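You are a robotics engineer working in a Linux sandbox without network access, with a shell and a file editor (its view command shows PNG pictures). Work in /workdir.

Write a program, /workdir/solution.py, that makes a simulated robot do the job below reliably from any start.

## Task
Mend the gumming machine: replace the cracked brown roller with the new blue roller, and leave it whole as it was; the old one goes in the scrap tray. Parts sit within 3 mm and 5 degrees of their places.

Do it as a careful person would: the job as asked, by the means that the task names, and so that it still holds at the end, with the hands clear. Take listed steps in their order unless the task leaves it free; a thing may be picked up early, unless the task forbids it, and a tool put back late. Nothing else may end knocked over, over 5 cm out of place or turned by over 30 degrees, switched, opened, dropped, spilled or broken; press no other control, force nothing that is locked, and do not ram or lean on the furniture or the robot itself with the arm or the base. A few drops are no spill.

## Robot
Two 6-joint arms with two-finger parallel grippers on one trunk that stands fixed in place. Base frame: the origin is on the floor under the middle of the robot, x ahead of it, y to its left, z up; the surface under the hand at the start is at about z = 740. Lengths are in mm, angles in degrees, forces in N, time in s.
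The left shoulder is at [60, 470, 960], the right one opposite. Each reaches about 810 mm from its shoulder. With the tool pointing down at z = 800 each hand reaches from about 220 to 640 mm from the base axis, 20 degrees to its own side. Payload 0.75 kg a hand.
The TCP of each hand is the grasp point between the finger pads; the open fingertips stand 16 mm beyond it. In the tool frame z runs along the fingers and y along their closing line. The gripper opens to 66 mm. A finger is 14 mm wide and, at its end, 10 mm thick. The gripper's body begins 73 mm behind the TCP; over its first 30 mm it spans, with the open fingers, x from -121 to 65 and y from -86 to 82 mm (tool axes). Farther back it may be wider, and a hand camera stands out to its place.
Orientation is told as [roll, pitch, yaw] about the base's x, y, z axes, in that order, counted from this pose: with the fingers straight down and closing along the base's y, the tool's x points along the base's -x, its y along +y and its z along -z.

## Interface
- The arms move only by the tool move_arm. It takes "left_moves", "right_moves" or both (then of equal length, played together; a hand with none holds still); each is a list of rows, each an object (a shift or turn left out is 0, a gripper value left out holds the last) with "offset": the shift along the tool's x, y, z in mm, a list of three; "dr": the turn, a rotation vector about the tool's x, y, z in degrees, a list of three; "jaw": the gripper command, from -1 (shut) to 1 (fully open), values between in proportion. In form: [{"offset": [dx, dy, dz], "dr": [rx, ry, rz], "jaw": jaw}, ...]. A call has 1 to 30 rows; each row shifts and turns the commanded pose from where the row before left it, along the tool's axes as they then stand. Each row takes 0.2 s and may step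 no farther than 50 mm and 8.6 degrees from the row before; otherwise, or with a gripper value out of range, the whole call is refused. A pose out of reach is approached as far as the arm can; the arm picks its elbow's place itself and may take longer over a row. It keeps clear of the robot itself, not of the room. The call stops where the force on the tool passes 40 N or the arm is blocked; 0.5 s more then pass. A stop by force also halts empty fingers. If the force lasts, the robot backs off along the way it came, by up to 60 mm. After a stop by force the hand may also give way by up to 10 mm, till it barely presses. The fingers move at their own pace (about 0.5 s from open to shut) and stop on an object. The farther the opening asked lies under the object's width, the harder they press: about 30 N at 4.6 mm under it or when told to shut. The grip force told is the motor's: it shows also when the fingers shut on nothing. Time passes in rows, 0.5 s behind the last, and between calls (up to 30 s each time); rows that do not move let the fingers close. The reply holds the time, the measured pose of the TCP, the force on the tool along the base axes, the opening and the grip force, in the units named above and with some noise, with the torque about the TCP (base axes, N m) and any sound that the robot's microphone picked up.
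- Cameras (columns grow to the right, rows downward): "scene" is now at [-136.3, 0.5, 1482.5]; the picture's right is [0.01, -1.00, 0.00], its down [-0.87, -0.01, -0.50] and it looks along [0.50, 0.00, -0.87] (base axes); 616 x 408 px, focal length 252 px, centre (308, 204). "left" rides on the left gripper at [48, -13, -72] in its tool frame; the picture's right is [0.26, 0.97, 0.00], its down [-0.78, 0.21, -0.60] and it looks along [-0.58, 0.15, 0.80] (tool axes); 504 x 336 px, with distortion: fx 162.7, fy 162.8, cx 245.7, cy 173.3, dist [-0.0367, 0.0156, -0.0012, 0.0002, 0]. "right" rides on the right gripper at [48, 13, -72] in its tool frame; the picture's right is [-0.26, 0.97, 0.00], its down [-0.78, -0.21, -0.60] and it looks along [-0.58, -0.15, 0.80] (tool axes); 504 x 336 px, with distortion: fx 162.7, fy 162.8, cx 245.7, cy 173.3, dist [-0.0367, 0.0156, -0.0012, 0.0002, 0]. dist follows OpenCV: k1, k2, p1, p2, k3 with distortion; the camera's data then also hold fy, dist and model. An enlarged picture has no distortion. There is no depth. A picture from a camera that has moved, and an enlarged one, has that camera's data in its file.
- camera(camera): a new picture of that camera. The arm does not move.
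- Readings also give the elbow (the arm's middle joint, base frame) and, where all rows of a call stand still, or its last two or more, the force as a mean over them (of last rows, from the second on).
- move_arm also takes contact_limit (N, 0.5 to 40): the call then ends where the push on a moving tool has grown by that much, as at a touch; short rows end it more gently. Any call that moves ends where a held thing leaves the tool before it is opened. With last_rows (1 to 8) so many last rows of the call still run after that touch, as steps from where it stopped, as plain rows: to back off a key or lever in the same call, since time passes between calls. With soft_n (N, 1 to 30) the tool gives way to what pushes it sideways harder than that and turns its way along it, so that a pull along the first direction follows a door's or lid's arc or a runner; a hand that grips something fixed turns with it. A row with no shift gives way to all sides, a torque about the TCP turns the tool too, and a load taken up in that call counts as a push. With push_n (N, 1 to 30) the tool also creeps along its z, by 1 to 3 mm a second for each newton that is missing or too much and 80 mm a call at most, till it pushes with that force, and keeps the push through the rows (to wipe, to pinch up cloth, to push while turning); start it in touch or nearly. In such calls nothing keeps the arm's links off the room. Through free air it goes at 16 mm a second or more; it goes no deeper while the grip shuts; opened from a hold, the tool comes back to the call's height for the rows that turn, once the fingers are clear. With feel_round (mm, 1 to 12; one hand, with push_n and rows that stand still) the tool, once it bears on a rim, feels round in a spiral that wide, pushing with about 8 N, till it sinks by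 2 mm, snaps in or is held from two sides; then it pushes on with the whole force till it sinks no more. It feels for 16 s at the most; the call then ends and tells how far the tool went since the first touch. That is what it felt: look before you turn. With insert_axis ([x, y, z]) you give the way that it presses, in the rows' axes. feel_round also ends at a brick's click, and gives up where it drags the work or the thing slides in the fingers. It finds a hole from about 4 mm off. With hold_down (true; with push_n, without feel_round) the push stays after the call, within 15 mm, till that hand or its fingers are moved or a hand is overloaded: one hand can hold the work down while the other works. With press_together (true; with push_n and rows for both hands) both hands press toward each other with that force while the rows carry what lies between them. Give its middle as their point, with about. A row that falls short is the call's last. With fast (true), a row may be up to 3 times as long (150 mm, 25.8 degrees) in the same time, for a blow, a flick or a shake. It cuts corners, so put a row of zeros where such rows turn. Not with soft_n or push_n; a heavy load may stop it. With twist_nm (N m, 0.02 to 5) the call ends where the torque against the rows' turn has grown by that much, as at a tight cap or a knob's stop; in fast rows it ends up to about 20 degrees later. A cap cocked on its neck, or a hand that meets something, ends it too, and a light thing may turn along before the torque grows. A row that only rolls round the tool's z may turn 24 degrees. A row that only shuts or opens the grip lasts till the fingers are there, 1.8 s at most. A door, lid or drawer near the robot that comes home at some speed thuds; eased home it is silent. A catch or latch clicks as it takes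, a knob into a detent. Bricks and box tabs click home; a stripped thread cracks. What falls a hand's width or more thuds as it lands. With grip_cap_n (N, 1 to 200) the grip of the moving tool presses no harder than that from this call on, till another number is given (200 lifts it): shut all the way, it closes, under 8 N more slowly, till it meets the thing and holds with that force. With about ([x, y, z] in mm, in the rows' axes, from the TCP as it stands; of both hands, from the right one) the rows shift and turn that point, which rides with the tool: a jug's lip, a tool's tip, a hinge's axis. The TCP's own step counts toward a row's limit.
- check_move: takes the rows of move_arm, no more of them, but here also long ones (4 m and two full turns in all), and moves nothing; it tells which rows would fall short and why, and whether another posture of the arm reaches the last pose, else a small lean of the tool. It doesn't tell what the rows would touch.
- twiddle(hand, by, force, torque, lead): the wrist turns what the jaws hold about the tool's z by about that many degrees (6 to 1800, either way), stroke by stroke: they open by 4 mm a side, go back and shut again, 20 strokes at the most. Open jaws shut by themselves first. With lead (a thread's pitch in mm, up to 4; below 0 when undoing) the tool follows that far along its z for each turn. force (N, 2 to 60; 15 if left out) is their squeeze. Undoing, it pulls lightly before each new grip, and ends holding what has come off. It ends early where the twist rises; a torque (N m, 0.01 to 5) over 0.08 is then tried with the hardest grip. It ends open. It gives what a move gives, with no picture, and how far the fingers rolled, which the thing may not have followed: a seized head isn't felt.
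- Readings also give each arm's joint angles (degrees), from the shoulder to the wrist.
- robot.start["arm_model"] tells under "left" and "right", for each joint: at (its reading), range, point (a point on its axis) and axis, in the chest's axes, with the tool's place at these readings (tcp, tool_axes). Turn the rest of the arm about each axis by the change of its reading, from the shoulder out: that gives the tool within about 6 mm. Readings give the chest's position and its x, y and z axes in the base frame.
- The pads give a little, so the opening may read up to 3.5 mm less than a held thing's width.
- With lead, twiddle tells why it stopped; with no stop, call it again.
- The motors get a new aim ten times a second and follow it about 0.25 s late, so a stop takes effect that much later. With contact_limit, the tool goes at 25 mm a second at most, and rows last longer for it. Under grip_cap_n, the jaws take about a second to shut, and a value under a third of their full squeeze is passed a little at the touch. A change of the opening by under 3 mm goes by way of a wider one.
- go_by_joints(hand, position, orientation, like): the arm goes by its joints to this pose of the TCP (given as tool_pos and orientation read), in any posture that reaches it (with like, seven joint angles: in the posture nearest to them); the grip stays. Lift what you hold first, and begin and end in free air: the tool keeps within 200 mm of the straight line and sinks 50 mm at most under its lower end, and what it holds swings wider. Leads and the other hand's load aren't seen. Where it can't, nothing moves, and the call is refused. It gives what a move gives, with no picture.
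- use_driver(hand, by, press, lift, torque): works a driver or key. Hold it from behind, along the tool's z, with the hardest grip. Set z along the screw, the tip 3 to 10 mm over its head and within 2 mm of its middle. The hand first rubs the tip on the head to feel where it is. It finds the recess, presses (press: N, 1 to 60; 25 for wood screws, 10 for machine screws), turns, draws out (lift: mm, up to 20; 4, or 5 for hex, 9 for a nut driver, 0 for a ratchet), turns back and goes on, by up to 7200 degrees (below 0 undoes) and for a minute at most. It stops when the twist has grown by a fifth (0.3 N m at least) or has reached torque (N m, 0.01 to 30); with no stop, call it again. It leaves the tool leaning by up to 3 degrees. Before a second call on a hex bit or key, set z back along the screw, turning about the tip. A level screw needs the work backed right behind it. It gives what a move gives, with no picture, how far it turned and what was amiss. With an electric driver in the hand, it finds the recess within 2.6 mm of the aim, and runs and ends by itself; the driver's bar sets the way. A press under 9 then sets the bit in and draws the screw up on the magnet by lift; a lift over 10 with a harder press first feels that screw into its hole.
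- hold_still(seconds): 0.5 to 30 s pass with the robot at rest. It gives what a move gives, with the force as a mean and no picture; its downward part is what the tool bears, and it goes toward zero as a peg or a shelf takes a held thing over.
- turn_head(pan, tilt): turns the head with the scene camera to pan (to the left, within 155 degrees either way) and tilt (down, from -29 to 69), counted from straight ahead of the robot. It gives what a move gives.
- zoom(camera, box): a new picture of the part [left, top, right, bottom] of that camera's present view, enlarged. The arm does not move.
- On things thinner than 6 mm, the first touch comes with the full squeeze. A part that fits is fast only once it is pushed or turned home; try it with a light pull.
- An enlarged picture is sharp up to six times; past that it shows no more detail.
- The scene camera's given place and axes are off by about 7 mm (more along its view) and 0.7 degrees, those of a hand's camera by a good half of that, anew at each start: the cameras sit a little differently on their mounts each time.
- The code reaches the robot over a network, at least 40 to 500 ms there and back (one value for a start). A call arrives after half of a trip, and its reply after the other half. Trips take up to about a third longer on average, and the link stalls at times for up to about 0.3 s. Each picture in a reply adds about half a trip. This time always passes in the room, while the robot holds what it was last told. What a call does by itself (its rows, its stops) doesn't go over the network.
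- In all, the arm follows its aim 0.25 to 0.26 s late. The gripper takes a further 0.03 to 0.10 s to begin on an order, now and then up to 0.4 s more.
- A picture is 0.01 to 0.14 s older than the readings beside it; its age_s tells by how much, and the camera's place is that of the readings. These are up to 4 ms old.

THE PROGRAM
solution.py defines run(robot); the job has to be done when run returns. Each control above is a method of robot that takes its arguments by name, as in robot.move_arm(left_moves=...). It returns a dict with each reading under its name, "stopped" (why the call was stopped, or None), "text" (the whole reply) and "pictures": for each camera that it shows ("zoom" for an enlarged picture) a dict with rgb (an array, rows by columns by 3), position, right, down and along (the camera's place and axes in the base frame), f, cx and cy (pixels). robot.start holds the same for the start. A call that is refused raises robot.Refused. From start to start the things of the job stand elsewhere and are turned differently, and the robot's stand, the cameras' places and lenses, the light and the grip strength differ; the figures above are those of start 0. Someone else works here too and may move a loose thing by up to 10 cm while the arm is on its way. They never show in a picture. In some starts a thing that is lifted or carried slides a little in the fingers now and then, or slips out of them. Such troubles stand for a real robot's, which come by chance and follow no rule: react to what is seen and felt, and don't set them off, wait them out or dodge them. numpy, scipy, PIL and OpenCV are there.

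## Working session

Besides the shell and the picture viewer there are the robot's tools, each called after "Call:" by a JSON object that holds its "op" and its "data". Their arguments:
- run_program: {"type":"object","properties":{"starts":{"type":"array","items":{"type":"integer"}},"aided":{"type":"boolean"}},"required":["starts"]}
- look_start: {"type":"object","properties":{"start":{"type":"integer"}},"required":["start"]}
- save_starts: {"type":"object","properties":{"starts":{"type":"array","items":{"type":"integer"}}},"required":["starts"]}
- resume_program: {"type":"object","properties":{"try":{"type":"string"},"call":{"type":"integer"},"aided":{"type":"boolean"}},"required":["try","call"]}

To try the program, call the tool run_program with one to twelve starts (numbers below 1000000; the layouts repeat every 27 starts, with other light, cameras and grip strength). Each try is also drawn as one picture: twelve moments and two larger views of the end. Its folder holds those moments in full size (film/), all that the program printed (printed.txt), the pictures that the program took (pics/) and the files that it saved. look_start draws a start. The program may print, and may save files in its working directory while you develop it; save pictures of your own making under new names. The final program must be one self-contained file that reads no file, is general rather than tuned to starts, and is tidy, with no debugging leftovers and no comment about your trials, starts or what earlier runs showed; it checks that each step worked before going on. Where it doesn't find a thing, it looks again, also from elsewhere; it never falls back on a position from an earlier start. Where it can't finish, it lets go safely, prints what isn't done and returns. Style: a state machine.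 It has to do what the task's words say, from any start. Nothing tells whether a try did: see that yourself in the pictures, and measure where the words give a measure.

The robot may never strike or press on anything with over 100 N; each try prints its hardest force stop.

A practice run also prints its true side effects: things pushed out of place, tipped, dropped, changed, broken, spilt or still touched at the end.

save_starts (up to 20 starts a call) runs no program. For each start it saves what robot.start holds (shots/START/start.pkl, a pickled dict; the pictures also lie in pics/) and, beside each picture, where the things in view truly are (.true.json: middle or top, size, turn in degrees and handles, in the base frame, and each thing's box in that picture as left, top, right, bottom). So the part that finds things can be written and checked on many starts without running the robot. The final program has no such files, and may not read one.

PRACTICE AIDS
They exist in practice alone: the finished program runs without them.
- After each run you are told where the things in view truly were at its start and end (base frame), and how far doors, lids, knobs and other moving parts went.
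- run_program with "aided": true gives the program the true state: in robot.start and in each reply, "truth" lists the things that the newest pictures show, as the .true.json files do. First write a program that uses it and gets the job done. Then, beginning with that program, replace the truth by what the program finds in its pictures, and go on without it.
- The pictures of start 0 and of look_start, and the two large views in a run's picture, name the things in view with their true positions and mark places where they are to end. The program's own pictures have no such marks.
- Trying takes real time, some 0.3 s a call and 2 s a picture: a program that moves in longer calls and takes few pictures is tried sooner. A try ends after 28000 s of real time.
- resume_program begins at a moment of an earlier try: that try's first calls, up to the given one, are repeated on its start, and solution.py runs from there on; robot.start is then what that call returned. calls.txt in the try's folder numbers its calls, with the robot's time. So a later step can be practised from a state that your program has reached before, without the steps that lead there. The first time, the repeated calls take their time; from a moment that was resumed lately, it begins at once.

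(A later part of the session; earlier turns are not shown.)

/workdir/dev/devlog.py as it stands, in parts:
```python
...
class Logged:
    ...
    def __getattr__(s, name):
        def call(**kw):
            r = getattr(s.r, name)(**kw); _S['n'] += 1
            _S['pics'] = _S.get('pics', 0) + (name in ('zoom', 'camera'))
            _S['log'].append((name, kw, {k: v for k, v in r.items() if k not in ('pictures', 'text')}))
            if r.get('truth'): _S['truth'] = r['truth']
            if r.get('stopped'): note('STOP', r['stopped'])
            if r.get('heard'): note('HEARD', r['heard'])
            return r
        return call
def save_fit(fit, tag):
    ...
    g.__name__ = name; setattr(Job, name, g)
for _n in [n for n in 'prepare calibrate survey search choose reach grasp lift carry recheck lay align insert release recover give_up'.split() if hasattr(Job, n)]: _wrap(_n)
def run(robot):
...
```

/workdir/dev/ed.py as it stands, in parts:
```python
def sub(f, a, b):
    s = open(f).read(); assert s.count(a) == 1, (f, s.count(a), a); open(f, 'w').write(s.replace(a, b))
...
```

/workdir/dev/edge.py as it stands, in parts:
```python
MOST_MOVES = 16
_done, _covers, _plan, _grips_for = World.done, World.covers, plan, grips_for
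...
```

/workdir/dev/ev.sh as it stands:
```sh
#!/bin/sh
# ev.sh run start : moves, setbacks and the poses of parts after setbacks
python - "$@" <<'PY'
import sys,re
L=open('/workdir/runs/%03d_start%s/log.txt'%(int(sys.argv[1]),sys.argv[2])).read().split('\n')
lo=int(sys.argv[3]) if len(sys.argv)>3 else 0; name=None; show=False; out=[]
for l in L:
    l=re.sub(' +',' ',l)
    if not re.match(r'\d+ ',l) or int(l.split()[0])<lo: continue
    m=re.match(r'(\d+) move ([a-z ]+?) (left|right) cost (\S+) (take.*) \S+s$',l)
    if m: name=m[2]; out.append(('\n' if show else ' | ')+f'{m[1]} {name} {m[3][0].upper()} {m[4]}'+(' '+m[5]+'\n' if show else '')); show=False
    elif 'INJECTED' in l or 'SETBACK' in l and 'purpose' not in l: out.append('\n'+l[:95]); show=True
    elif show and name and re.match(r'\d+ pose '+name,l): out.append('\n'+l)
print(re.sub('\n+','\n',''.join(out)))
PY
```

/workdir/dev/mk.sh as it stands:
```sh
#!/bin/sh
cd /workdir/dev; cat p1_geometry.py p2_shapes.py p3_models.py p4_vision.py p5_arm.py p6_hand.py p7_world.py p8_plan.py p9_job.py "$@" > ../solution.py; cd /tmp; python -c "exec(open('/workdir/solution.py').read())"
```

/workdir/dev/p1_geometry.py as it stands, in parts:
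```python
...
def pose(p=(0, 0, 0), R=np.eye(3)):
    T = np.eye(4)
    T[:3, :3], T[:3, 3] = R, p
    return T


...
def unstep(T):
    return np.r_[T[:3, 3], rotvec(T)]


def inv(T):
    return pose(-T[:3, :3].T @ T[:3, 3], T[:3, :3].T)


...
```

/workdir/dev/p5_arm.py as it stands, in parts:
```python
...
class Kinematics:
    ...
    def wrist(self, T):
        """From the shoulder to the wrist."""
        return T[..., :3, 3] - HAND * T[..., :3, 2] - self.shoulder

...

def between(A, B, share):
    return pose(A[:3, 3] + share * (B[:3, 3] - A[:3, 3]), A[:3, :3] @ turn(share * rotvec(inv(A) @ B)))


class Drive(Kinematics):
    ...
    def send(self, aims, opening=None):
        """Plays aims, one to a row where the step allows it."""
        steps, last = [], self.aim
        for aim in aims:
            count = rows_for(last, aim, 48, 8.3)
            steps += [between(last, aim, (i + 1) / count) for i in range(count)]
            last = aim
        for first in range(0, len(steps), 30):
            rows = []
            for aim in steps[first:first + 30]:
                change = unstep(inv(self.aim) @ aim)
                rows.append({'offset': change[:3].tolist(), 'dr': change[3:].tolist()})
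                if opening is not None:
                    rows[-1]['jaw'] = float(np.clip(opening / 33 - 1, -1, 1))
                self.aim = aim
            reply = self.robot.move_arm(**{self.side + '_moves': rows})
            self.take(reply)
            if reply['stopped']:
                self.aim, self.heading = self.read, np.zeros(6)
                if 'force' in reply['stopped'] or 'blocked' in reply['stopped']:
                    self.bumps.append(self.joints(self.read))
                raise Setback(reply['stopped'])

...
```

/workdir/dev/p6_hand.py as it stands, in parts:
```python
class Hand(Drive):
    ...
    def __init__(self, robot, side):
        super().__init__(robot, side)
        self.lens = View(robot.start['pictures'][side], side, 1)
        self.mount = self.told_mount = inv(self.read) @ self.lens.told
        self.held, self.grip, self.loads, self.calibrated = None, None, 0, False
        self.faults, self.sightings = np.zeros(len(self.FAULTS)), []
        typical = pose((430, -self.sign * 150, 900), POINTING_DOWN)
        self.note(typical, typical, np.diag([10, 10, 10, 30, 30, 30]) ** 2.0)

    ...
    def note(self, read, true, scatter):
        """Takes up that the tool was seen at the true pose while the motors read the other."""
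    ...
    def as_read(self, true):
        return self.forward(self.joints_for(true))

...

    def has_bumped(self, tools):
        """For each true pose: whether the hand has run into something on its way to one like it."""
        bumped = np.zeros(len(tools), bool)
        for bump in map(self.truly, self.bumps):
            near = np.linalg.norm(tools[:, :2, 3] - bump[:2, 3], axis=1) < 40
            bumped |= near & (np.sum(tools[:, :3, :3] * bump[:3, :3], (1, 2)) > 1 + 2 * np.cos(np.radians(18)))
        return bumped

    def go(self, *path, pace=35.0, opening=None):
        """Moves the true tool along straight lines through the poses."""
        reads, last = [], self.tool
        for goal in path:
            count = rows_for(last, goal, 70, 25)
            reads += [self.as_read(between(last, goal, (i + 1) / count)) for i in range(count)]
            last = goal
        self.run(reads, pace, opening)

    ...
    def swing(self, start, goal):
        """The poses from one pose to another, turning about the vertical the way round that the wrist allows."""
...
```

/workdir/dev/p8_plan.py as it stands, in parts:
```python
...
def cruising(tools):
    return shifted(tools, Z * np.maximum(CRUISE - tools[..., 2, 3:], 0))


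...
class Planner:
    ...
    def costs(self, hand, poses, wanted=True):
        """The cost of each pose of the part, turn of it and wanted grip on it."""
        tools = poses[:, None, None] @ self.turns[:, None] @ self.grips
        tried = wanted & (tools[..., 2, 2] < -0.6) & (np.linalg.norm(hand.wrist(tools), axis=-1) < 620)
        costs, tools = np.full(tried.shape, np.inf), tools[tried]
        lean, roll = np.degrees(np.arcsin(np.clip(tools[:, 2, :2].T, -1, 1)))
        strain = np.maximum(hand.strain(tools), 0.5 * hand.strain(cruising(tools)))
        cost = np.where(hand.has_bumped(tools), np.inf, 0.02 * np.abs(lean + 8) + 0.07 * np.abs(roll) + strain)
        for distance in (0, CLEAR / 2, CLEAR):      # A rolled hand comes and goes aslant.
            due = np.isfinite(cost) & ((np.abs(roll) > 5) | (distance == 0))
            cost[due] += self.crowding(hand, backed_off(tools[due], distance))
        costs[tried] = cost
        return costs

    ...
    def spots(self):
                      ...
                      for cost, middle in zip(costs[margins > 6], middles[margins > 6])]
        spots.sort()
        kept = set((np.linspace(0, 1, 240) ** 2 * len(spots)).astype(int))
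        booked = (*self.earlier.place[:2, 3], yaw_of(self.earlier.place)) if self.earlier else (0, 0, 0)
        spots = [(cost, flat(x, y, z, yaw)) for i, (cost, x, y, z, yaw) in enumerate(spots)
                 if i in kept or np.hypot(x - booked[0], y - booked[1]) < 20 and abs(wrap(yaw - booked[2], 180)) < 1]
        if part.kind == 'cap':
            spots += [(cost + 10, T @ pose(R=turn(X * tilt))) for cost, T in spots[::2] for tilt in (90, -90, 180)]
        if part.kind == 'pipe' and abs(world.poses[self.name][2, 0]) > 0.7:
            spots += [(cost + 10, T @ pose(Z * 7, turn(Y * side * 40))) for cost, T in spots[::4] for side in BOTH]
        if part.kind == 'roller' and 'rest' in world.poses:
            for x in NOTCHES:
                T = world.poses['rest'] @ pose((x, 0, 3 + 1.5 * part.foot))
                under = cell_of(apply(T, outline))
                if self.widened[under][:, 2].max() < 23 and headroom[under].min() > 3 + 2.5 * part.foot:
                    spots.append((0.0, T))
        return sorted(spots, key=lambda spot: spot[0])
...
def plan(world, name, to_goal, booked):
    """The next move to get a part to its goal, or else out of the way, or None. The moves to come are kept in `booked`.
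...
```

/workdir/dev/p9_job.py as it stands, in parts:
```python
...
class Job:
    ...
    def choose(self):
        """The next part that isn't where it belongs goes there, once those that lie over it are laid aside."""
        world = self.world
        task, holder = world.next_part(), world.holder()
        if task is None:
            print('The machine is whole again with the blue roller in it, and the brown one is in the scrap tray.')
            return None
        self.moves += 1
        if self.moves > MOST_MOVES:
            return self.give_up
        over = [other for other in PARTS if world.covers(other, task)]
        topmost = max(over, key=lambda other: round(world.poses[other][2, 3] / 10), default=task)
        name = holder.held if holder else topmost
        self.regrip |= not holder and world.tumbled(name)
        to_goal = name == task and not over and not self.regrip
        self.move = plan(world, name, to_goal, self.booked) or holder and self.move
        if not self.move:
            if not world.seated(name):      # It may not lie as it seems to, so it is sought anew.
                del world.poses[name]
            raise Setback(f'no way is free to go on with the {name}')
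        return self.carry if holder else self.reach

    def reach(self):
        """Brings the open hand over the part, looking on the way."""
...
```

```bash
cd /workdir/dev; cat > e1.py <<'E'
from ed import *
sub('p5_arm.py', '''def between(A, B, share):''', '''def row_for(A, B):
    change = unstep(inv(A) @ B)
    return {'offset': change[:3].tolist(), 'dr': change[3:].tolist()}


def between(A, B, share):''')
sub('p5_arm.py', '''                change = unstep(inv(self.aim) @ aim)
                rows.append({'offset': change[:3].tolist(), 'dr': change[3:].tolist()})
''', '''                rows.append(row_for(self.aim, aim))
''')
sub('p6_hand.py', '''        self.faults, self.sightings = np.zeros(len(self.FAULTS)), []
''', '''        self.faults, self.sightings, self.cramped = np.zeros(len(self.FAULTS)), [], []
''')
between('p6_hand.py', '    def has_bumped', '    def go(self', '''    def clears_body(self, above, goal):
        """Asks the robot whether the arm keeps clear of its body when it comes down to a true pose."""
        path = [self.aim, *self.swing(self.aim, self.as_read(above)), self.as_read(goal)]
        rows = list(map(row_for, path, path[1:]))
        answer = self.robot.check_move(**{self.side + '_moves': rows})['text']
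        cramped = "robot's body" in answer and f'{len(rows)} (row' in answer
        self.cramped += [goal] * cramped
        return not cramped

    def shuns(self, tools):
        """For each true pose: whether it is like one at which the hand has run into something,
        or like one that is too near the robot's body."""
        def turned_like(T, within):
            return np.sum(tools[:, :3, :3] * T[:3, :3], (1, 2)) > 1 + 2 * np.cos(np.radians(within))
        shunned = np.zeros(len(tools), bool)
        for T in map(self.truly, self.bumps):
            shunned |= turned_like(T, 18) & (np.linalg.norm(tools[:, :2, 3] - T[:2, 3], axis=1) < 40)
        for T in self.cramped:
            ahead, aside, _ = (self.wrist(tools) - self.wrist(T)).T
            shunned |= turned_like(T, 25) & (ahead < 8) & (np.abs(aside) < 150)
        return shunned

''')
sub('p8_plan.py', 'hand.has_bumped(tools)', 'hand.shuns(tools)')
sub('p8_plan.py', 'abs(world.poses[self.name][2, 0]) > 0.7', 'abs(world.poses[self.name][2, 0]) > 0.5')
sub('p9_job.py', '''        self.move = plan(world, name, to_goal, self.booked) or holder and self.move
''', '''        move = plan(world, name, to_goal, self.booked)
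        self.move = move or holder and self.move
''')
sub('p9_job.py', '''        return self.carry if holder else self.reach

''', '''        return self.verify if move else self.carry

    def verify(self):
        """A move that would take the arm too near the robot's own body is chosen anew."""
        move = self.move
        ends = [move.place] if move.hand.held else [self.world.poses[move.name] @ move.taken, move.place]
        if not all([move.hand.clears_body(cruising(T @ move.grip), T @ move.grip) for T in ends]):
            return self.choose
        return self.carry if move.hand.held else self.reach

''')
sub('devlog.py', "search choose reach", "search choose verify reach")
sub('devlog.py', "            if r.get('heard'): note('HEARD', r['heard'])\n", "            if r.get('heard'): note('HEARD', r['heard'])\n            if name == 'check_move' and 'every' not in r['text']: note('SETBACK check', len(list(kw.values())[0]), r['text'][:120])\n")
sub('edge.py', 'MOST_MOVES = 16', 'MOST_MOVES = 24')
E
python e1.py; cat ed.py; grep -n "def shuns" -A16 p6_hand.py; grep -n "def go" -B3 p6_hand.py; ./mk.sh; python lint.py; ./mk.sh devlog.py edge.py
```

```text
def sub(f, a, b):
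    s = open(f).read(); assert s.count(a) == 1, (f, s.count(a), a); open(f, 'w').write(s.replace(a, b))
def between(f, a, b, new):
    s = open(f).read(); assert s.count(a) == 1, (f, a); i = s.index(a); j = s.index(b, i) if b else len(s); open(f, 'w').write(s[:i] + new + s[j:])
117:    def shuns(self, tools):
118-        """For each true pose: whether it is like one at which the hand has run into something,
119-        or like one that is too near the robot's body."""
120-        def turned_like(T, within):
121-            return np.sum(tools[:, :3, :3] * T[:3, :3], (1, 2)) > 1 + 2 * np.cos(np.radians(within))
122-        shunned = np.zeros(len(tools), bool)
123-        for T in map(self.truly, self.bumps):
124-            shunned |= turned_like(T, 18) & (np.linalg.norm(tools[:, :2, 3] - T[:2, 3], axis=1) < 40)
125-        for T in self.cramped:
126-            ahead, aside, _ = (self.wrist(tools) - self.wrist(T)).T
127-            shunned |= turned_like(T, 25) & (ahead < 8) & (np.abs(aside) < 150)
128-        return shunned
129-
130-    def go(self, *path, pace=35.0, opening=None):
131-        """Moves the true tool along straight lines through the poses."""
132-        reads, last = [], self.tool
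133-        for goal in path:
127-            shunned |= turned_like(T, 25) & (ahead < 8) & (np.abs(aside) < 150)
128-        return shunned
129-
130:    def go(self, *path, pace=35.0, opening=None):
--
136-            last = goal
137-        self.run(reads, pace, opening)
138-
139:    def go_exactly(self, goal, within=1.2, tries=4):
no docstring: ['place']
```

Call:
{"op": "run_program", "data": {"starts": [6,21], "aided": true}}

```text
start 6: the program ran to its end; ended at 543 s after 373 calls; force stops 0; side effects: none; picture: runs/038_start6/film.png
truly, at the start (base frame, mm): new blue roller middle [363.0, 107.0, 758.0], turned -107.0 degrees; steel roller middle [452.0, -5.0, 819.0], turned -90.0 degrees; gum pipe middle [452.0, -5.0, 853.0], turned -90.0 degrees; keeper cap middle [452.0, 100.0, 874.0], turned -90.0 degrees; keeper cap middle [452.0, -110.0, 874.0], turned -90.0 degrees; cracked brown roller middle [452.0, -5.0, 786.0], turned -90.0 degrees; scrap top [446.0, -234.0, 744.0], turned -96.0 degrees; scrap tray middle [446.0, -234.0, 757.0], turned -96.0 degrees; roller rest middle [423.0, 299.0, 750.0], turned -83.0 degrees
truly, at the end (base frame, mm): new blue roller middle [363.0, 107.0, 758.0], turned -107.0 degrees; steel roller middle [452.0, -5.0, 819.0], turned -90.0 degrees; gum pipe middle [452.0, -4.0, 853.0], turned -90.0 degrees; keeper cap middle [452.0, 100.0, 874.0], turned -90.0 degrees; keeper cap middle [452.0, -110.0, 874.0], turned -90.0 degrees; cracked brown roller middle [452.0, -5.0, 786.0], turned -90.0 degrees; scrap top [446.0, -234.0, 744.0], turned -96.0 degrees; test plate middle [377.0, -483.0, 749.0], turned -90.0 degrees; roller rest middle [423.0, 299.0, 750.0], turned -83.0 degrees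; head clamp bar middle [502.0, -483.0, 746.0], turned -90.0 degrees; scrap tray middle [446.0, -234.0, 757.0], turned -96.0 degrees; tail clamp bar middle [557.0, -505.0, 747.0], turned -90.0 degrees
The machine is whole again with the blue roller in it, and the brown one is in the scrap tray.
calls 373 cpu 153

start 21: the program ran to its end; ended at 855 s after 387 calls; force stops 0; side effects: none; picture: runs/038_start21/film.png
truly, at the start (base frame, mm): new blue roller middle [333.0, 252.0, 770.0], turned -92.0 degrees; steel roller middle [452.0, -55.0, 819.0], turned -90.0 degrees; gum pipe middle [452.0, -55.0, 853.0], turned -90.0 degrees; keeper cap middle [452.0, 50.0, 874.0], turned -90.0 degrees; keeper cap middle [452.0, -160.0, 874.0], turned -90.0 degrees; cracked brown roller middle [452.0, -55.0, 786.0], turned -90.0 degrees; scrap top [500.0, -290.0, 744.0], turned -84.0 degrees; roller rest middle [408.0, 250.0, 750.0], turned -92.0 degrees; scrap tray middle [500.0, -290.0, 757.0], turned -84.0 degrees; leaflet middle [742.0, 32.0, 873.0], turned -92.0 degrees
truly, at the end (base frame, mm): new blue roller middle [333.0, 252.0, 770.0], turned -92.0 degrees; steel roller middle [453.0, -55.0, 818.0], turned -90.0 degrees; gum pipe middle [186.0, -72.0, 60.0], turned 67.0 degrees; keeper cap middle [354.0, 94.0, 752.0], turned -90.0 degrees; keeper cap middle [453.0, -398.0, 752.0], turned -91.0 degrees; cracked brown roller middle [452.0, -55.0, 786.0], turned -90.0 degrees; scrap top [500.0, -290.0, 744.0], turned -84.0 degrees; test plate middle [377.0, -533.0, 749.0], turned -90.0 degrees; roller rest middle [408.0, 250.0, 750.0], turned -92.0 degrees; head clamp bar middle [502.0, -533.0, 746.0], turned -90.0 degrees
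carry: stopped in row 25 (left hand): the held thing left the tool; the commanded pose is now the measured one
grasp: the pipe isn't between the fingers
reach: the pipe isn't where it was
reach: the pipe isn't where it was
reach: the pipe isn't where it was
reach: the pipe isn't where it was
reach: the pipe isn't where it was
grasp: the pipe isn't between the fingers
reach: the pipe isn't where it was
Not done: the pipe, the left cap, the right cap
calls 387 cpu 395
```

```bash
cd /workdir/dev; ./ev.sh 038 6 | cut -c1-200; echo -----; ./ev.sh 038 21 | cut -c1-200
```

```text
 | 18 left cap L 2.8 | 61 right cap R 1.7 | 98 pipe L 14.6 | 142 pipe L 20.8
144 SETBACK check 6 left hand would fall short: row 6 (row 6: the arm would meet the robot's bo
144 pipe R 23.8 take [-176.6 139.6 25.8 91.2 24.7 16.4] put [-154.8 -24.4 28.1 90. -22.9 16.2]
145 SETBACK check 6 right hand would fall short: row 6 (row 6: the arm would meet the robot's b
146 pipe L 24.6 take [-165.9 161.1 24.3 -88.8 -26. -0.4] put [-174.8 192. 26.7 -90. 24. -0.2]
148 SETBACK check 6 left hand would fall short: row 6 (row 6: the arm would meet the robot's bo
148 pipe L 26.3 take [-166.1 173.1 24.3 -88.8 -26. -0.4] put [-153.1 69.7 26.7 -100. 23.6 -4.2]
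 | 202 pipe R 3.7 | 255 left cap L 0.9 | 322 right cap R 0.0
-----
 | 18 left cap L 1.9 | 57 right cap R 1.8 | 96 pipe L 11.7 | 140 pipe L 24.8
166 SETBACK stopped in row 25 (left hand): the held thing left the tool; the commanded pose is 
174 pose pipe [-72.2 12.6 94.9] -32.9 err[193.8 30.6 774.9 -10.2] tilt 52/90
174 pipe R 19.0 take [-72.2 6.7 111.3 46.9 -14.6 4.9] put [-129.4 -133.7 26.7 80. -8.4 32.3]
 | 180 pipe R 9.1 | 184 pipe R 10.4 | 190 pipe R 9.4 | 199 pipe R 8.8 | 207 pipe R 8.3
222 SETBACK the pipe isn't between the fingers
231 pose pipe [-66.9 -3.9 88. ] 26.1 err[199.1 14.1 768. 48.9] tilt 52/90
231 pipe R 18.9 take [-67.7 5.6 102.8 126.9 -31.8 14.4] put [-147.4 -0. 24.8 90. -16. 0.1]
238 SETBACK the pipe isn't where it was
246 pose pipe [-66.8 -3.7 88. ] 26.2 err[199.2 14.3 768. 49. ] tilt 52/90
246 pipe R 19.9 take [-71.8 14.8 109.4 127. -35. 21. ] put [-137.1 -153.2 25.8 90. -15.8 8.1]
253 SETBACK the pipe isn't where it was
261 pose pipe [-71.9 13.7 94.6] -32.9 err[194.1 31.7 774.6 -10.1] tilt 52/90
261 pipe R 18.8 take [-71.9 7.8 110.9 47. -14.5 4.9] put [-137. -133.4 26.7 90. -13.7 30.1]
 | 267 pipe R 24.9 | 272 pipe R 18.8
273 SETBACK check 5 right hand would fall short: row 1, 2, 3 (row 1: the arm is stretched; shor
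278 pipe R 24.0 take [-55.8 20.3 109.5 36.2 -23.3 10.6] put [-157.3 -88.4 25.9 90. -11.3 44.1]
279 SETBACK check 6 right hand would fall short: row 2, 3, 4, 5, 6 (row 2: the arm is stretched
283 SETBACK the pipe isn't where it was
291 pose pipe [-66.8 -3.6 88. ] 26.3 err[199.2 13.4 768. 49. ] tilt 52/90
291 pipe R 19.5 take [-67.7 6.5 104. 127. -27.9 8.1] put [-147.2 1.1 25.6 90. -15.9 -7.9]
298 SETBACK the pipe isn't where it was
306 pose pipe [-66.9 -3.9 88. ] 26.1 err[199.1 13.1 768. 48.9] tilt 52/90
306 pipe R 19.9 take [-67.7 6.2 104. 126.9 -28. 7.9] put [-147.2 -43.9 25.6 90. -15.9 -7.9]
313 SETBACK the pipe isn't where it was
321 pose pipe [-64.3 5.3 84.8] -26.5 err[201.7 22.3 764.8 -3.7] tilt 52/90
321 pipe R 20.1 take [-63.2 -1.5 99.9 52.5 -19.8 4. ] put [-137. -132.4 26.6 90. -14.6 23.1]
 | 326 pipe R 18.7 | 331 pipe R 21.9 | 340 pipe R 22.7
359 SETBACK the pipe isn't between the fingers
368 pose pipe [-72.5 12.9 95.5] -33.6 err[193.5 29.9 775.5 -10.8] tilt 52/90
368 pipe R 11.8 take [-84. -16.5 127. 29.1 -14.8 28.4] put [-120.2 -103.4 19.4 90. 0.2 44. ]
372 SETBACK the pipe isn't where it was
380 pose pipe [-72.5 12.9 95.5] -33.6 err[193.5 29.9 775.5 -10.8] tilt 52/90
380 pipe R 19.0 take [-72.4 7.1 111.9 46. -14.9 4.8] put [-129.4 -133.7 26.7 80. -8.4 32.3]
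 | 386 pipe R 19.0
```

View /workdir/runs/038_start21/film.png

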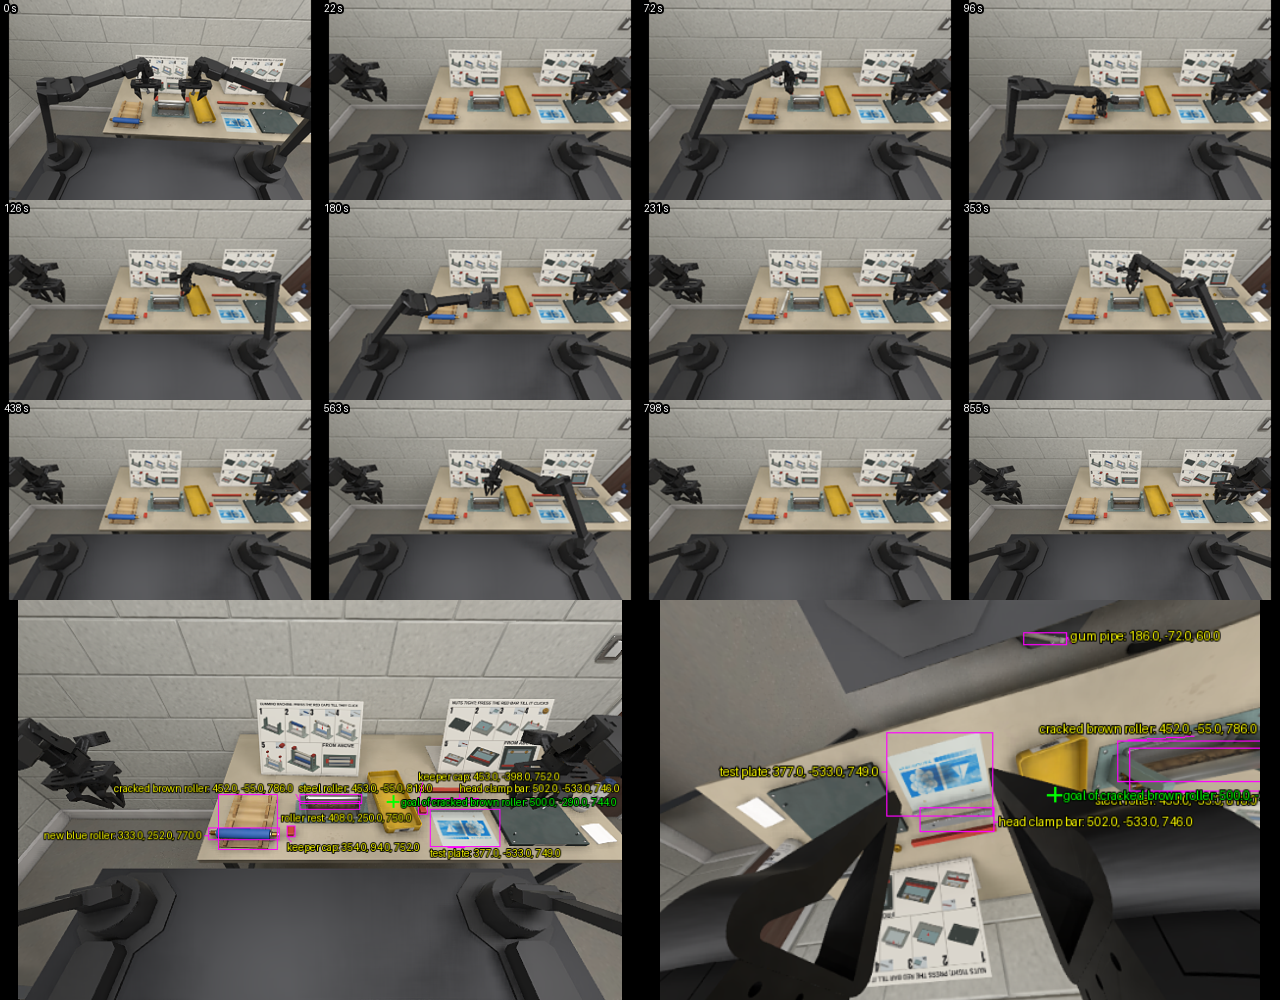

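```bash
cd /workdir/dev; sed -n 1,400p p7_world.py
```

```text
# ---------------------------------------------------------------- what is where

BENCH = 740.0
LOW = 30.0      # how high an unknown thing on the bench is taken to be
CELL = 2.0
CELLS = grid(np.arange(140, 800, CELL), np.arange(-660, 620, CELL), [BENCH]).reshape(330, 640, 3)
WORK_AREA = grid((220, 740), (-560, 520), [BENCH])
FINGER_VIEW = np.array([(-120, 0, 0), (40, 0, 20), (0, 50, 0), (0, -50, 0)])

# How far a thing may be from where it is thought to be, along and about its axes.
GUESS_SPREADS = {'furniture': (6, 6, 0, 0, 0, 4), 'roller': (7, 11, 5, 5, 0, 5),
                 'pipe': (6, 11, 4, 5, 10, 5), 'cap': (4, 4, 0, 0, 0, 15)}
LOOSE_SPREADS = {'furniture': (3, 3, 0, 0, 0, 1.5), 'roller': (3, 3, 3, 3, 0, 2),
                 'pipe': (3, 3, 1, 0.5, 0, 2), 'cap': (3, 3, 0.5, 0, 0, 6)}
HELD_SPREADS = {'roller': (0.3, 2, 1.5, 2.5, 0, 0.3), 'pipe': (0.3, 2, 1.5, 2.5, 1, 0.3),
                'cap': (0.4, 1.5, 1.5, 3, 0.7, 0.7)}
SEATED_SPREADS = {'roller': (0, 0, 3, 1, 0, 0), 'pipe': (0, 0.5, 3, 1, 0, 0), 'cap': (0.5, 1.5, 2.5, 2, 2, 2)}
STAYING_SPREADS = (2, 2, 0, 0, 0, 1.5)
TUMBLED_SPREADS = (3, 3, 3, 3, 8, 3)


def kind_of(name):
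    return PARTS[name].kind if name in PARTS else 'furniture'


def cell_of(points):
    index = np.rint((points[..., :2] - CELLS[0, 0, :2]) / CELL).astype(int)
    return np.clip(index[..., 0], 0, CELLS.shape[0] - 1), np.clip(index[..., 1], 0, CELLS.shape[1] - 1)


def disc(radius):
    return cv2.getStructuringElement(cv2.MORPH_ELLIPSE, (2 * int(round(radius / CELL)) + 1,) * 2)


def along_sight(eye, point, height):
    """Where a camera's line of sight to a point has a height."""
    rise = np.asarray(height)[..., None] - eye[2, 3]
    return eye[:3, 3] + (point - eye[:3, 3]) * rise / (point[..., 2:] - eye[2, 3])


def rod_pose(middle, axis):
    across = unit(np.cross(axis, Z))
    return pose(middle, np.c_[across, unit(axis), np.cross(across, unit(axis))])


def rollings(name, T, eye):
    """A part's pose as seen from an eye, turned about its length in those ways that show differently.
    On its edge, the pipe stands higher."""
    ways = ((0, 0), (-45, 0), (45, 0), (90, 5))[:None if name == 'pipe' else 1]
    return [pose(along_sight(eye, T[:3, 3], T[2, 3] + rise), T[:3, :3] @ turn(Y * roll)) for roll, rise in ways]


def height_map(things):
    heights = np.zeros(CELLS.shape[:2], np.float32)
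    for name, T in things:
        corners, eye = apply(T, SHAPES[name].corners), T[:3, 3] + Z * 1e6
        area = tuple(slice(a, b + 1) for a, b in zip(cell_of(corners.min(0)), cell_of(corners.max(0))))
        reach = SHAPES[name].hits(apply(inv(T), eye), (CELLS[area].reshape(-1, 3) - eye) @ T[:3, :3])[0]
        heights[area] = np.maximum(heights[area], ((1 - reach) * (eye[2] - BENCH)).reshape(heights[area].shape))
    return heights


class World:
    """Keeps the poses of the things and brings them up to date from pictures."""

    def __init__(self, robot, hands):
        self.robot, self.hands, self.poses = robot, hands, {}
        self.lens, self.scene_error, self.colour = None, np.eye(4), {}
        self.bench = self.clutter = self.backdrop = self.unchanged = self.intact = None

    def turn_head(self, pan, tilt):
        self.robot.turn_head(pan=pan, tilt=tilt)
        self.lens = View(self.robot.camera(camera='scene')['pictures']['scene'], 'scene', 1)

    def camera(self, name):
        if name == 'scene':
            return self.lens.told @ self.scene_error
        return self.hands[name].tool @ self.hands[name].mount

    def corners(self, name):
        return apply(self.poses[name], SHAPES[name].corners)

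    def seat(self, name):
        return self.poses['machine'] @ PARTS[name].seat

    def goal(self, name):
        return self.poses['tray'] @ pose(Z * (4 + PARTS[name].foot)) if name == 'brown roller' else self.seat(name)

    def holder(self):
        return next((hand for hand in self.hands.values() if hand.held), None)

    def bodies(self, poses, tools):
        """The shapes and poses of everything known, the grippers included, and the poses of the cameras."""
        shapes, frames = {name: SHAPES[name] for name in poses}, dict(poses, scene=self.camera('scene'))
        for side, tool in tools.items():
            hand = self.hands[side]
            frames[side] = tool @ hand.mount
            for name, shape, shift in ((' +', FINGERS[1], 0.5), (' -', FINGERS[-1], -0.5), (' body', BODIES[side], 0)):
                shapes[side + name], frames[side + name] = shape, tool @ pose(Y * shift * hand.opening)
        return shapes, frames

    def now(self):
        """The tools' poses; what they hold goes with them."""
        tools = {side: hand.tool for side, hand in self.hands.items()}
        for side, hand in self.hands.items():
            if hand.held:
                self.poses[hand.held] = tools[side] @ hand.grip
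        return tools

    def bench_colour(self, camera, picture):
        """The bench's colour in a picture, from the spots where nothing known covers it."""
        view, eye = View(picture, camera, 1), self.camera(camera)
        pixels = np.stack(np.meshgrid(*[np.linspace(4, n - 5, 30) for n in view.size]), -1).reshape(-1, 2)
        rays = np.c_[(pixels - view.centre) / view.f, np.ones(len(pixels))] @ eye[:3, :3].T
        spots = eye[:3, 3] + rays * ((BENCH - eye[2, 3]) / np.minimum(rays[:, 2:], -1e-3))
        colours = sample(picture['rgb'].astype(np.float32), pixels)
        middle = self.poses['machine'][:3, 3] if 'machine' in self.poses else WORK_AREA.mean(0)
        bare = np.all(np.abs(spots - middle - (-15, 50, 0))[:, :2] < (135, 400), 1)
        if self.bench is not None:
            bare &= (self.bench[cell_of(spots)] > 0) & (self.clutter[cell_of(spots)] == 0)
        shapes, frames = self.bodies(self.poses, self.now())
        for name, shape in shapes.items():
            T = inv(frames[name])
            bare &= shape.hits(apply(T, eye[:3, 3]), rays @ T[:3, :3].T)[0] == np.inf
        known = self.colour.get(camera, self.colour.get('scene'))
        if known is not None:
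            red, yellow, light = tones(colours / known)
            bare &= (np.hypot(red, yellow) < 0.3) & (light > -0.7)
        if bare.sum() < 12:
            return np.median(colours, 0) if known is None else known
        colours = colours[bare]
        self.colour[camera] = np.median(colours[colours.mean(1) >= np.percentile(colours.mean(1), 35)], 0)
        return self.colour[camera]

    def snap(self, camera, points, margin=1.25):
        """A picture enlarged on some points."""
        lens = self.lens if camera == 'scene' else self.hands[camera].lens
        pixels = np.clip(lens.pixels(apply(inv(self.camera(camera)), points)), 0, lens.size)
        half = lens.size / 2 * np.clip(np.max(np.ptp(pixels, axis=0) * margin / lens.size), 1 / 6, 0.8)
        middle = np.clip((pixels.min(0) + pixels.max(0)) / 2, half, lens.size - half)
        reply = self.robot.zoom(camera=camera, box=[float(v) for v in (*(middle - half), *(middle + half))])
        picture = reply['pictures']['zoom']
        if camera != 'scene':
            self.hands[camera].pictured(picture)
        return View(picture, camera, self.bench_colour(camera, picture))

    def on_bench(self, mask, wide):
        """Marks the bench's cells at which some pixels of the scene camera's view point."""
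        pixels = wide.pixels(apply(inv(self.camera('scene')), CELLS))
        return ((sample(mask.astype(np.float32), pixels) > 0.5) & wide.inside(pixels)).astype(np.uint8)

    def overview(self):
        """The scene camera's wide view. It also tells where a lost part can't be:
        where all looks as it first did, and none of the things of the job was then."""
        wide = self.snap('scene', WORK_AREA, 1)
        if self.backdrop is not None:
            same = np.abs(cv2.GaussianBlur(wide.rgb, (0, 0), 1.0) - self.backdrop).max(2) < 0.12
            self.unchanged = cv2.erode(self.on_bench(same, wide), disc(12))
        return wide

    def hand_view(self, hand):
        return self.snap(hand.side, apply(hand.tool, FINGER_VIEW))

    def load_view(self, hand):
        """The scene camera's view of the machine and of what a hand holds over it."""
        self.now()
        return self.snap('scene', np.vstack([self.corners('machine'), self.corners(hand.held)]), 1.1)

    def level_axes(self, name):
        """The axes in which a resting thing's spreads count, whichever face it lies on, as a turn of its own."""
        T = self.poses[name]
        return pose(R=T[:3, :3].T @ (np.eye(3) if kind_of(name) == 'cap' else rod_pose(T[:3, 3], T[:3, 1])[:3, :3]))

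    def fit(self, views, loose, hand=None, fixed=(), rough=True, slack=1.5, seed=0):
        """Fits the poses of loose things (each with its spreads), and the hand's, to the views."""
        tools = self.now()
        root = np.linalg.cholesky(hand.doubt() * slack ** 2 + np.diag([0.6] * 3 + [0.2] * 3) ** 2) if hand else None
        free = {name: np.flatnonzero(spread) for name, spread in loose.items()}
        spread = np.concatenate([np.ones(6 if hand else 0), *[np.take(loose[name], free[name]) for name in loose]])
        axes = {name: np.eye(4) if hand and hand.held == name else self.level_axes(name) for name in loose}

        def place(x):
            poses, moved = dict(self.poses), dict(tools)
            if hand:
                moved[hand.side], x = bridged(tools[hand.side], root @ x[:6]), x[6:]
                if hand.held:
                    poses[hand.held] = moved[hand.side] @ hand.grip
            for name, index in free.items():
                change = np.zeros(6)
                change[index], x = x[:len(index)], x[len(index):]
                poses[name] = poses[name] @ axes[name] @ step(change) @ axes[name].T
            return self.bodies(poses, moved)[1]

        fit = Fit(views, self.bodies(self.poses, tools)[0], [*loose, *fixed], place, spread, rough, seed)
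        if hand:
            fit.tool = fit.frames[hand.side + ' body']
            fit.scatter = root @ np.linalg.inv(fit.information)[:6, :6] @ root.T
        return fit

    def find_mount(self, hand, least):
        """Measures from the fingertips in its picture where a hand's camera sits.
        Tells whether more than the share `least` of their outline showed."""
        view = self.snap(hand.side, apply(hand.tool, grid((-14, 14), (-45, 45), (-10, 20))))
        view.rgb *= 0.65        # This makes the fingers' lit faces count as black too.
        tips = {str(side): finger_tip(side) for side in BOTH}
        frames = {str(side): pose(Y * side * hand.opening / 2) for side in BOTH}
        fit = Fit([view], tips, list(tips), lambda x: {hand.side: step(x) @ hand.told_mount, **frames},
                  [4, 4, 4, 0.2, 0.2, 0.2])
        if fit.score > least:
            hand.mount = fit.frames[hand.side]
        return fit.score > least

    def look(self, hand, loose=(), from_afar=False):
        """Measures where the hand truly is, and where the loose things named lie or how they sit in the hand.
        Returns how well the pictures bear out each thing that should show in them."""
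        views = [self.hand_view(hand), self.load_view(hand)] if from_afar else [self.hand_view(hand)]
        spreads = {name: HELD_SPREADS[kind_of(name)] if name == hand.held else
                   TUMBLED_SPREADS if self.tumbled(name) else LOOSE_SPREADS[kind_of(name)] for name in loose}
        fixed = [name for name in self.poses
                 if name not in (*loose, hand.held) and (name in ('machine', 'rest') or self.in_machine(name))]
        fits = []
        for seed, slack in enumerate((1, 1.8, 1, 3)):
            wider = {name: np.multiply(spread, slack) for name, spread in spreads.items()}
            fits.append(self.fit(views, wider, hand, fixed, True, 1.5 * slack, seed))
            fit = max(fits, key=lambda f: f.score + sum(f.support[n] for n in loose))
            if fit.score > 0.5 and all(fit.support[n] > 0.5 for n in loose):
                break
        support = {n: fit.support[n] for n in fit.fitted if fit.count[n] > 5}
        if fit.score > 0.35:
            hand.note(hand.read, fit.tool, fit.scatter)
            for name in loose:
                if support.get(name, 0) > 0.3:
                    self.poses[name] = fit.frames[name]
                    if name == hand.held:
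                        hand.grip = inv(fit.tool) @ fit.frames[name]
        self.now()
        return support

    def covered(self, view, names):
        """Marks the pixels of a view that show some things."""
        covered = np.zeros(view.size[::-1], np.uint8)
        for name in names:
            for solid in SHAPES[name].solids:
                pixels = view.pixels(apply(inv(self.camera(view.camera)) @ self.poses[name], solid.corners))
                cv2.fillConvexPoly(covered, cv2.convexHull(np.rint(pixels).astype(np.int32)), 1)
        return covered

    def guesses(self, name, view, height, count=4):
        """The likeliest few poses of a thing that lies level with its origin so high over the bench."""
        to_camera = inv(self.camera(view.camera))
        spots, yaws = CELLS[35:290:3, 50:590:3].reshape(-1, 3) + Z * height, np.arange(-90, 90, 7.5)
        spots = spots[view.inside(view.pixels(apply(to_camera, spots)))]
        scores = np.zeros((len(spots), len(yaws)))
        unexplained = 1 - self.covered(view, [other for other in self.poses if other in PARTS and other != name])
        for material, weight, shown, beside in marks(name):
            chance = cv2.GaussianBlur((likeness(material, view.rgb) * unexplained).astype(np.float32), (0, 0), 1.5)
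            for i, yaw in enumerate(yaws):
                offsets = np.vstack([shown, beside]) @ (to_camera[:3, :3] @ turn(Z * yaw)).T
                pixels = view.pixels(apply(to_camera, spots)[:, None] + offsets)
                values = sample(chance, pixels)
                scores[:, i] += weight * (values[:, :len(shown)].mean(1) - values[:, len(shown):].mean(1))
        if self.unchanged is not None and name in PARTS:
            lines = along_sight(self.camera(view.camera), spots[:, None], BENCH + np.arange(10, 150, 10.0))
            scores[self.unchanged[cell_of(along_sight(self.camera('scene'), lines, BENCH))].all(1)] = 0
        found = []
        while len(found) < count and scores.size and scores.max() > 0.15:
            spot, yaw = np.unravel_index(np.argmax(scores), scores.shape)
            found.append(flat(*spots[spot], yaws[yaw]))
            scores[np.linalg.norm(spots - spots[spot], axis=1) < 45] = 0
        return found

    def find_machine(self):
        """Finds the machine with its parts in it. It stands level on the bench,
        which shows the scene camera's error."""
        names = ['machine', *(name for name in PARTS if name != 'blue roller')]
        seats = {name: PARTS[name].seat if name in PARTS else np.eye(4) for name in names}
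        for guess in self.guesses('machine', self.overview(), 0):
            view, eye = self.snap('scene', apply(guess, SHAPES['machine'].corners)), self.camera('scene')
            for seed in range(3):
                fit = Fit([view], {name: SHAPES[name] for name in names}, names,
                          lambda x: dict({name: guess @ step(x) @ seats[name] for name in names}, scene=eye),
                          [12, 8, 12, 0.8, 0.8, 4], True, seed)
                if fit.score > 0.55:
                    seen = fit.frames['machine']
                    level = flat(*along_sight(eye, seen[:3, 3], BENCH), yaw_of(seen))
                    self.scene_error = inv(self.lens.told) @ level @ inv(seen) @ eye
                    self.poses.update({name: level @ seats[name] for name in names})
                    self.intact = view, self.camera('scene')
                    return True
        return False

    def likely(self, name, fit, least):
        """Whether a fit has found a thing itself, with more than the share `least` of its outline.
        It mustn't be another part over again, nor the bright gum pan, nor a roller without its bushes."""
        T, view = fit.frames[name], fit.views[0]
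        twin = any(np.linalg.norm((T - other)[:3, 3]) < 12
                   for part, other in self.poses.items() if part in PARTS and part != name)
        if twin or fit.count[name] < 10:
            return False
        if name == 'brown roller' and self.lies_on(T, 'tray'):      # The tray tints its outline, but not its middle.
            axis = view.pixels(apply(inv(self.camera(view.camera)) @ T, grid([0], np.arange(-80, 81, 10), [0])))
            if likeness('brown', sample(view.rgb, axis)).mean() > 0.25:
                return fit.support[name] > 0.3
        pan = name == 'steel roller' and np.all(np.abs((inv(self.poses['machine']) @ T)[:3, 3]) < (47, 40, 70))
        return fit.support[name] > least and (fit.count['brass'] < 10 and not pan or fit.support['brass'] > 0.1)

    def confirm(self, name, guesses, view, spreads, least=0.5):
        """Fits one thing to a view, starting from each of some guesses. Of the results that the picture bears out,
        it keeps the one that explains the most, and tells how well it is borne out (0 if there is none)."""
        before, fits = self.poses.pop(name, None), []
        for seed, guess in itertools.product(range(2), guesses):
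            if not fits or len(guesses) > 1:
                self.poses[name] = guess
                fit = self.fit([view], {name: spreads}, seed=seed)
                fits += [fit] * int(self.likely(name, fit, least))
        best = max(fits, key=lambda fit: fit.merit(name), default=None)
        self.poses[name] = best.frames[name] if best else before
        if self.poses[name] is None:
            del self.poses[name]
        return best.support[name] if best else 0

    def stayed(self, name, wide):
        """Whether a loose thing still shows where it was, or else is hidden."""
        fit = self.fit([wide], {name: STAYING_SPREADS}, rough=False)
        return fit.support[name] > 0.25 or fit.count[name] < 0.2 * SHAPES[name].length.sum() / 25

    def slid(self, name, view):
        """A rod looks much the same when it is shifted along its axis.
        Tells whether a view shows that it is, and takes that up."""
        shapes, frames = self.bodies(self.poses, self.now())
        fits = [Fit([view], shapes, [name], lambda x: {**frames, name: frames[name] @ pose(x + Y * shift)},
                    (0.5, 2, 0.5), False) for shift in sorted(range(-105, 106, 7), key=abs)]
        best = max(fits, key=lambda fit: fit.merit(name))
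        shift = (inv(frames[name]) @ best.frames[name])[1, 3]
        if abs(shift) < 6 or best.merit(name) < 1.15 * abs(fits[0].merit(name)) + 3:
            return False
        self.poses[name] = frames[name] @ pose(Y * shift)
        if self.holder():
            self.holder().grip = self.holder().grip @ pose(Y * shift)
        return True

    def relocate(self, name, wide, handled):
        """Brings a loose thing's pose up to date: it is sought where it was, and then all over a wide view.
        One that was just handled gets a close look in any case."""
        if name in self.poses:
            last = [self.poses[name]]
            if name not in PARTS:       # The tray's and the rest's edges look much the same when shifted lengthwise.
                astray = [T for T in self.guesses(name, wide, 0, 1) if np.linalg.norm((T - last[0])[:3, 3]) > 14]
                if astray and self.find(name, wide):
                    return True
            if not handled and self.confirm(name, last, wide, STAYING_SPREADS, 0.45):
                return True
            close = self.snap(wide.camera, self.corners(name), 1.4)
            if any(self.confirm(name, last, close, np.multiply(STAYING_SPREADS, slack)) for slack in (1, 3)):
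                return True
            del self.poses[name]
        return self.find(name, wide)

    def stances(self, name, guess, eye):
        """Poses of a part that show about as the guess would: a cap on each of its faces,
        a rod sloping to or from the eye, or level on top of something."""
        line = along_sight(eye, guess[:3, 3], BENCH + np.arange(10, 160, 2.0))
        if kind_of(name) == 'cap':
            over = line[:, 2] - BENCH - height_map(self.poses.items())[cell_of(line)]
            faces = [(12, turn(X * tilt)) for tilt in (0, 58, 90, 180, -90, -58)]
            faces += [(foot, turn(Z * yaw) @ turn(Y * tilt))
                      for foot, tilt in ((16, 46), (19, 90)) for yaw in range(0, 360, 45)]
            poses = [pose(spot - Z * (height - foot), guess[:3, :3] @ R) for foot, R in faces
                     for spot, height in zip(line, over) if -0.5 <= height - foot < 1.5]
        else:
            away = unit(np.cross(guess[:3, 1], np.cross(line[0] - line[1], guess[:3, 1])))
            poses = [guess, *(rod_pose(line[30], guess[:3, 1] + slope * away) for slope in (-0.8, -0.4, 0, 0.4, 0.8))]
            clear = self.gaps_under(name, line, np.tile(guess[:3, 1], (len(line), 1))).min(1) > -1.5
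            on_top = line[1:][clear[1:] & ~clear[:-1]]
            poses += [pose(spot, guess[:3, :3]) for spot in on_top if spot[2] > guess[2, 3] + 15]
        poses += [self.seat(name)] * int(np.linalg.norm(line - self.seat(name)[:3, 3], axis=1).min() < 25)
        return [rolled for T in poses for rolled in rollings(name, T, eye)]

    def find(self, name, wide):
        """Looks for a thing all over a wide view, and at the likely places closely."""
        kind, eye = kind_of(name), self.camera(wide.camera)
        for guess in self.guesses(name, wide, {'furniture': 0, 'roller': 22, 'pipe': 9, 'cap': 12}[kind]):
            close = self.snap(wide.camera, apply(guess, SHAPES[name].corners), 1.4)
            stances = self.stances(name, guess, eye) if name in PARTS else [guess]
            support = self.confirm(name, stances, close, GUESS_SPREADS[kind])
            if support and kind == 'roller' and np.linalg.norm((self.poses[name] - self.seat(name))[:3, 3]) < 30:
                self.confirm(name, [self.seat(name)], close, (0.3, 3, 0.5, 0, 0, 0), support - 0.15)    # likelier
            if support and kind in ('roller', 'pipe') and not self.seated(name):
                for trust, least in ((0, support - 0.12), (0.6, 0.4)):
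                    borne = rollings(name, self.borne(name, eye, trust), eye)
                    if self.confirm(name, borne, close, (2, 2, 1, 0.5, 10 * (kind == 'pipe'), 1), least):
                        break
                else:
                    if support < 0.58:      # A faint likeness that nothing bears is no rod.
                        del self.poses[name]
                        continue
                T = self.poses[name]
                if np.abs(T[2, :3]).max() > 0.95 and abs(T[2, 1]) < 0.02:
```

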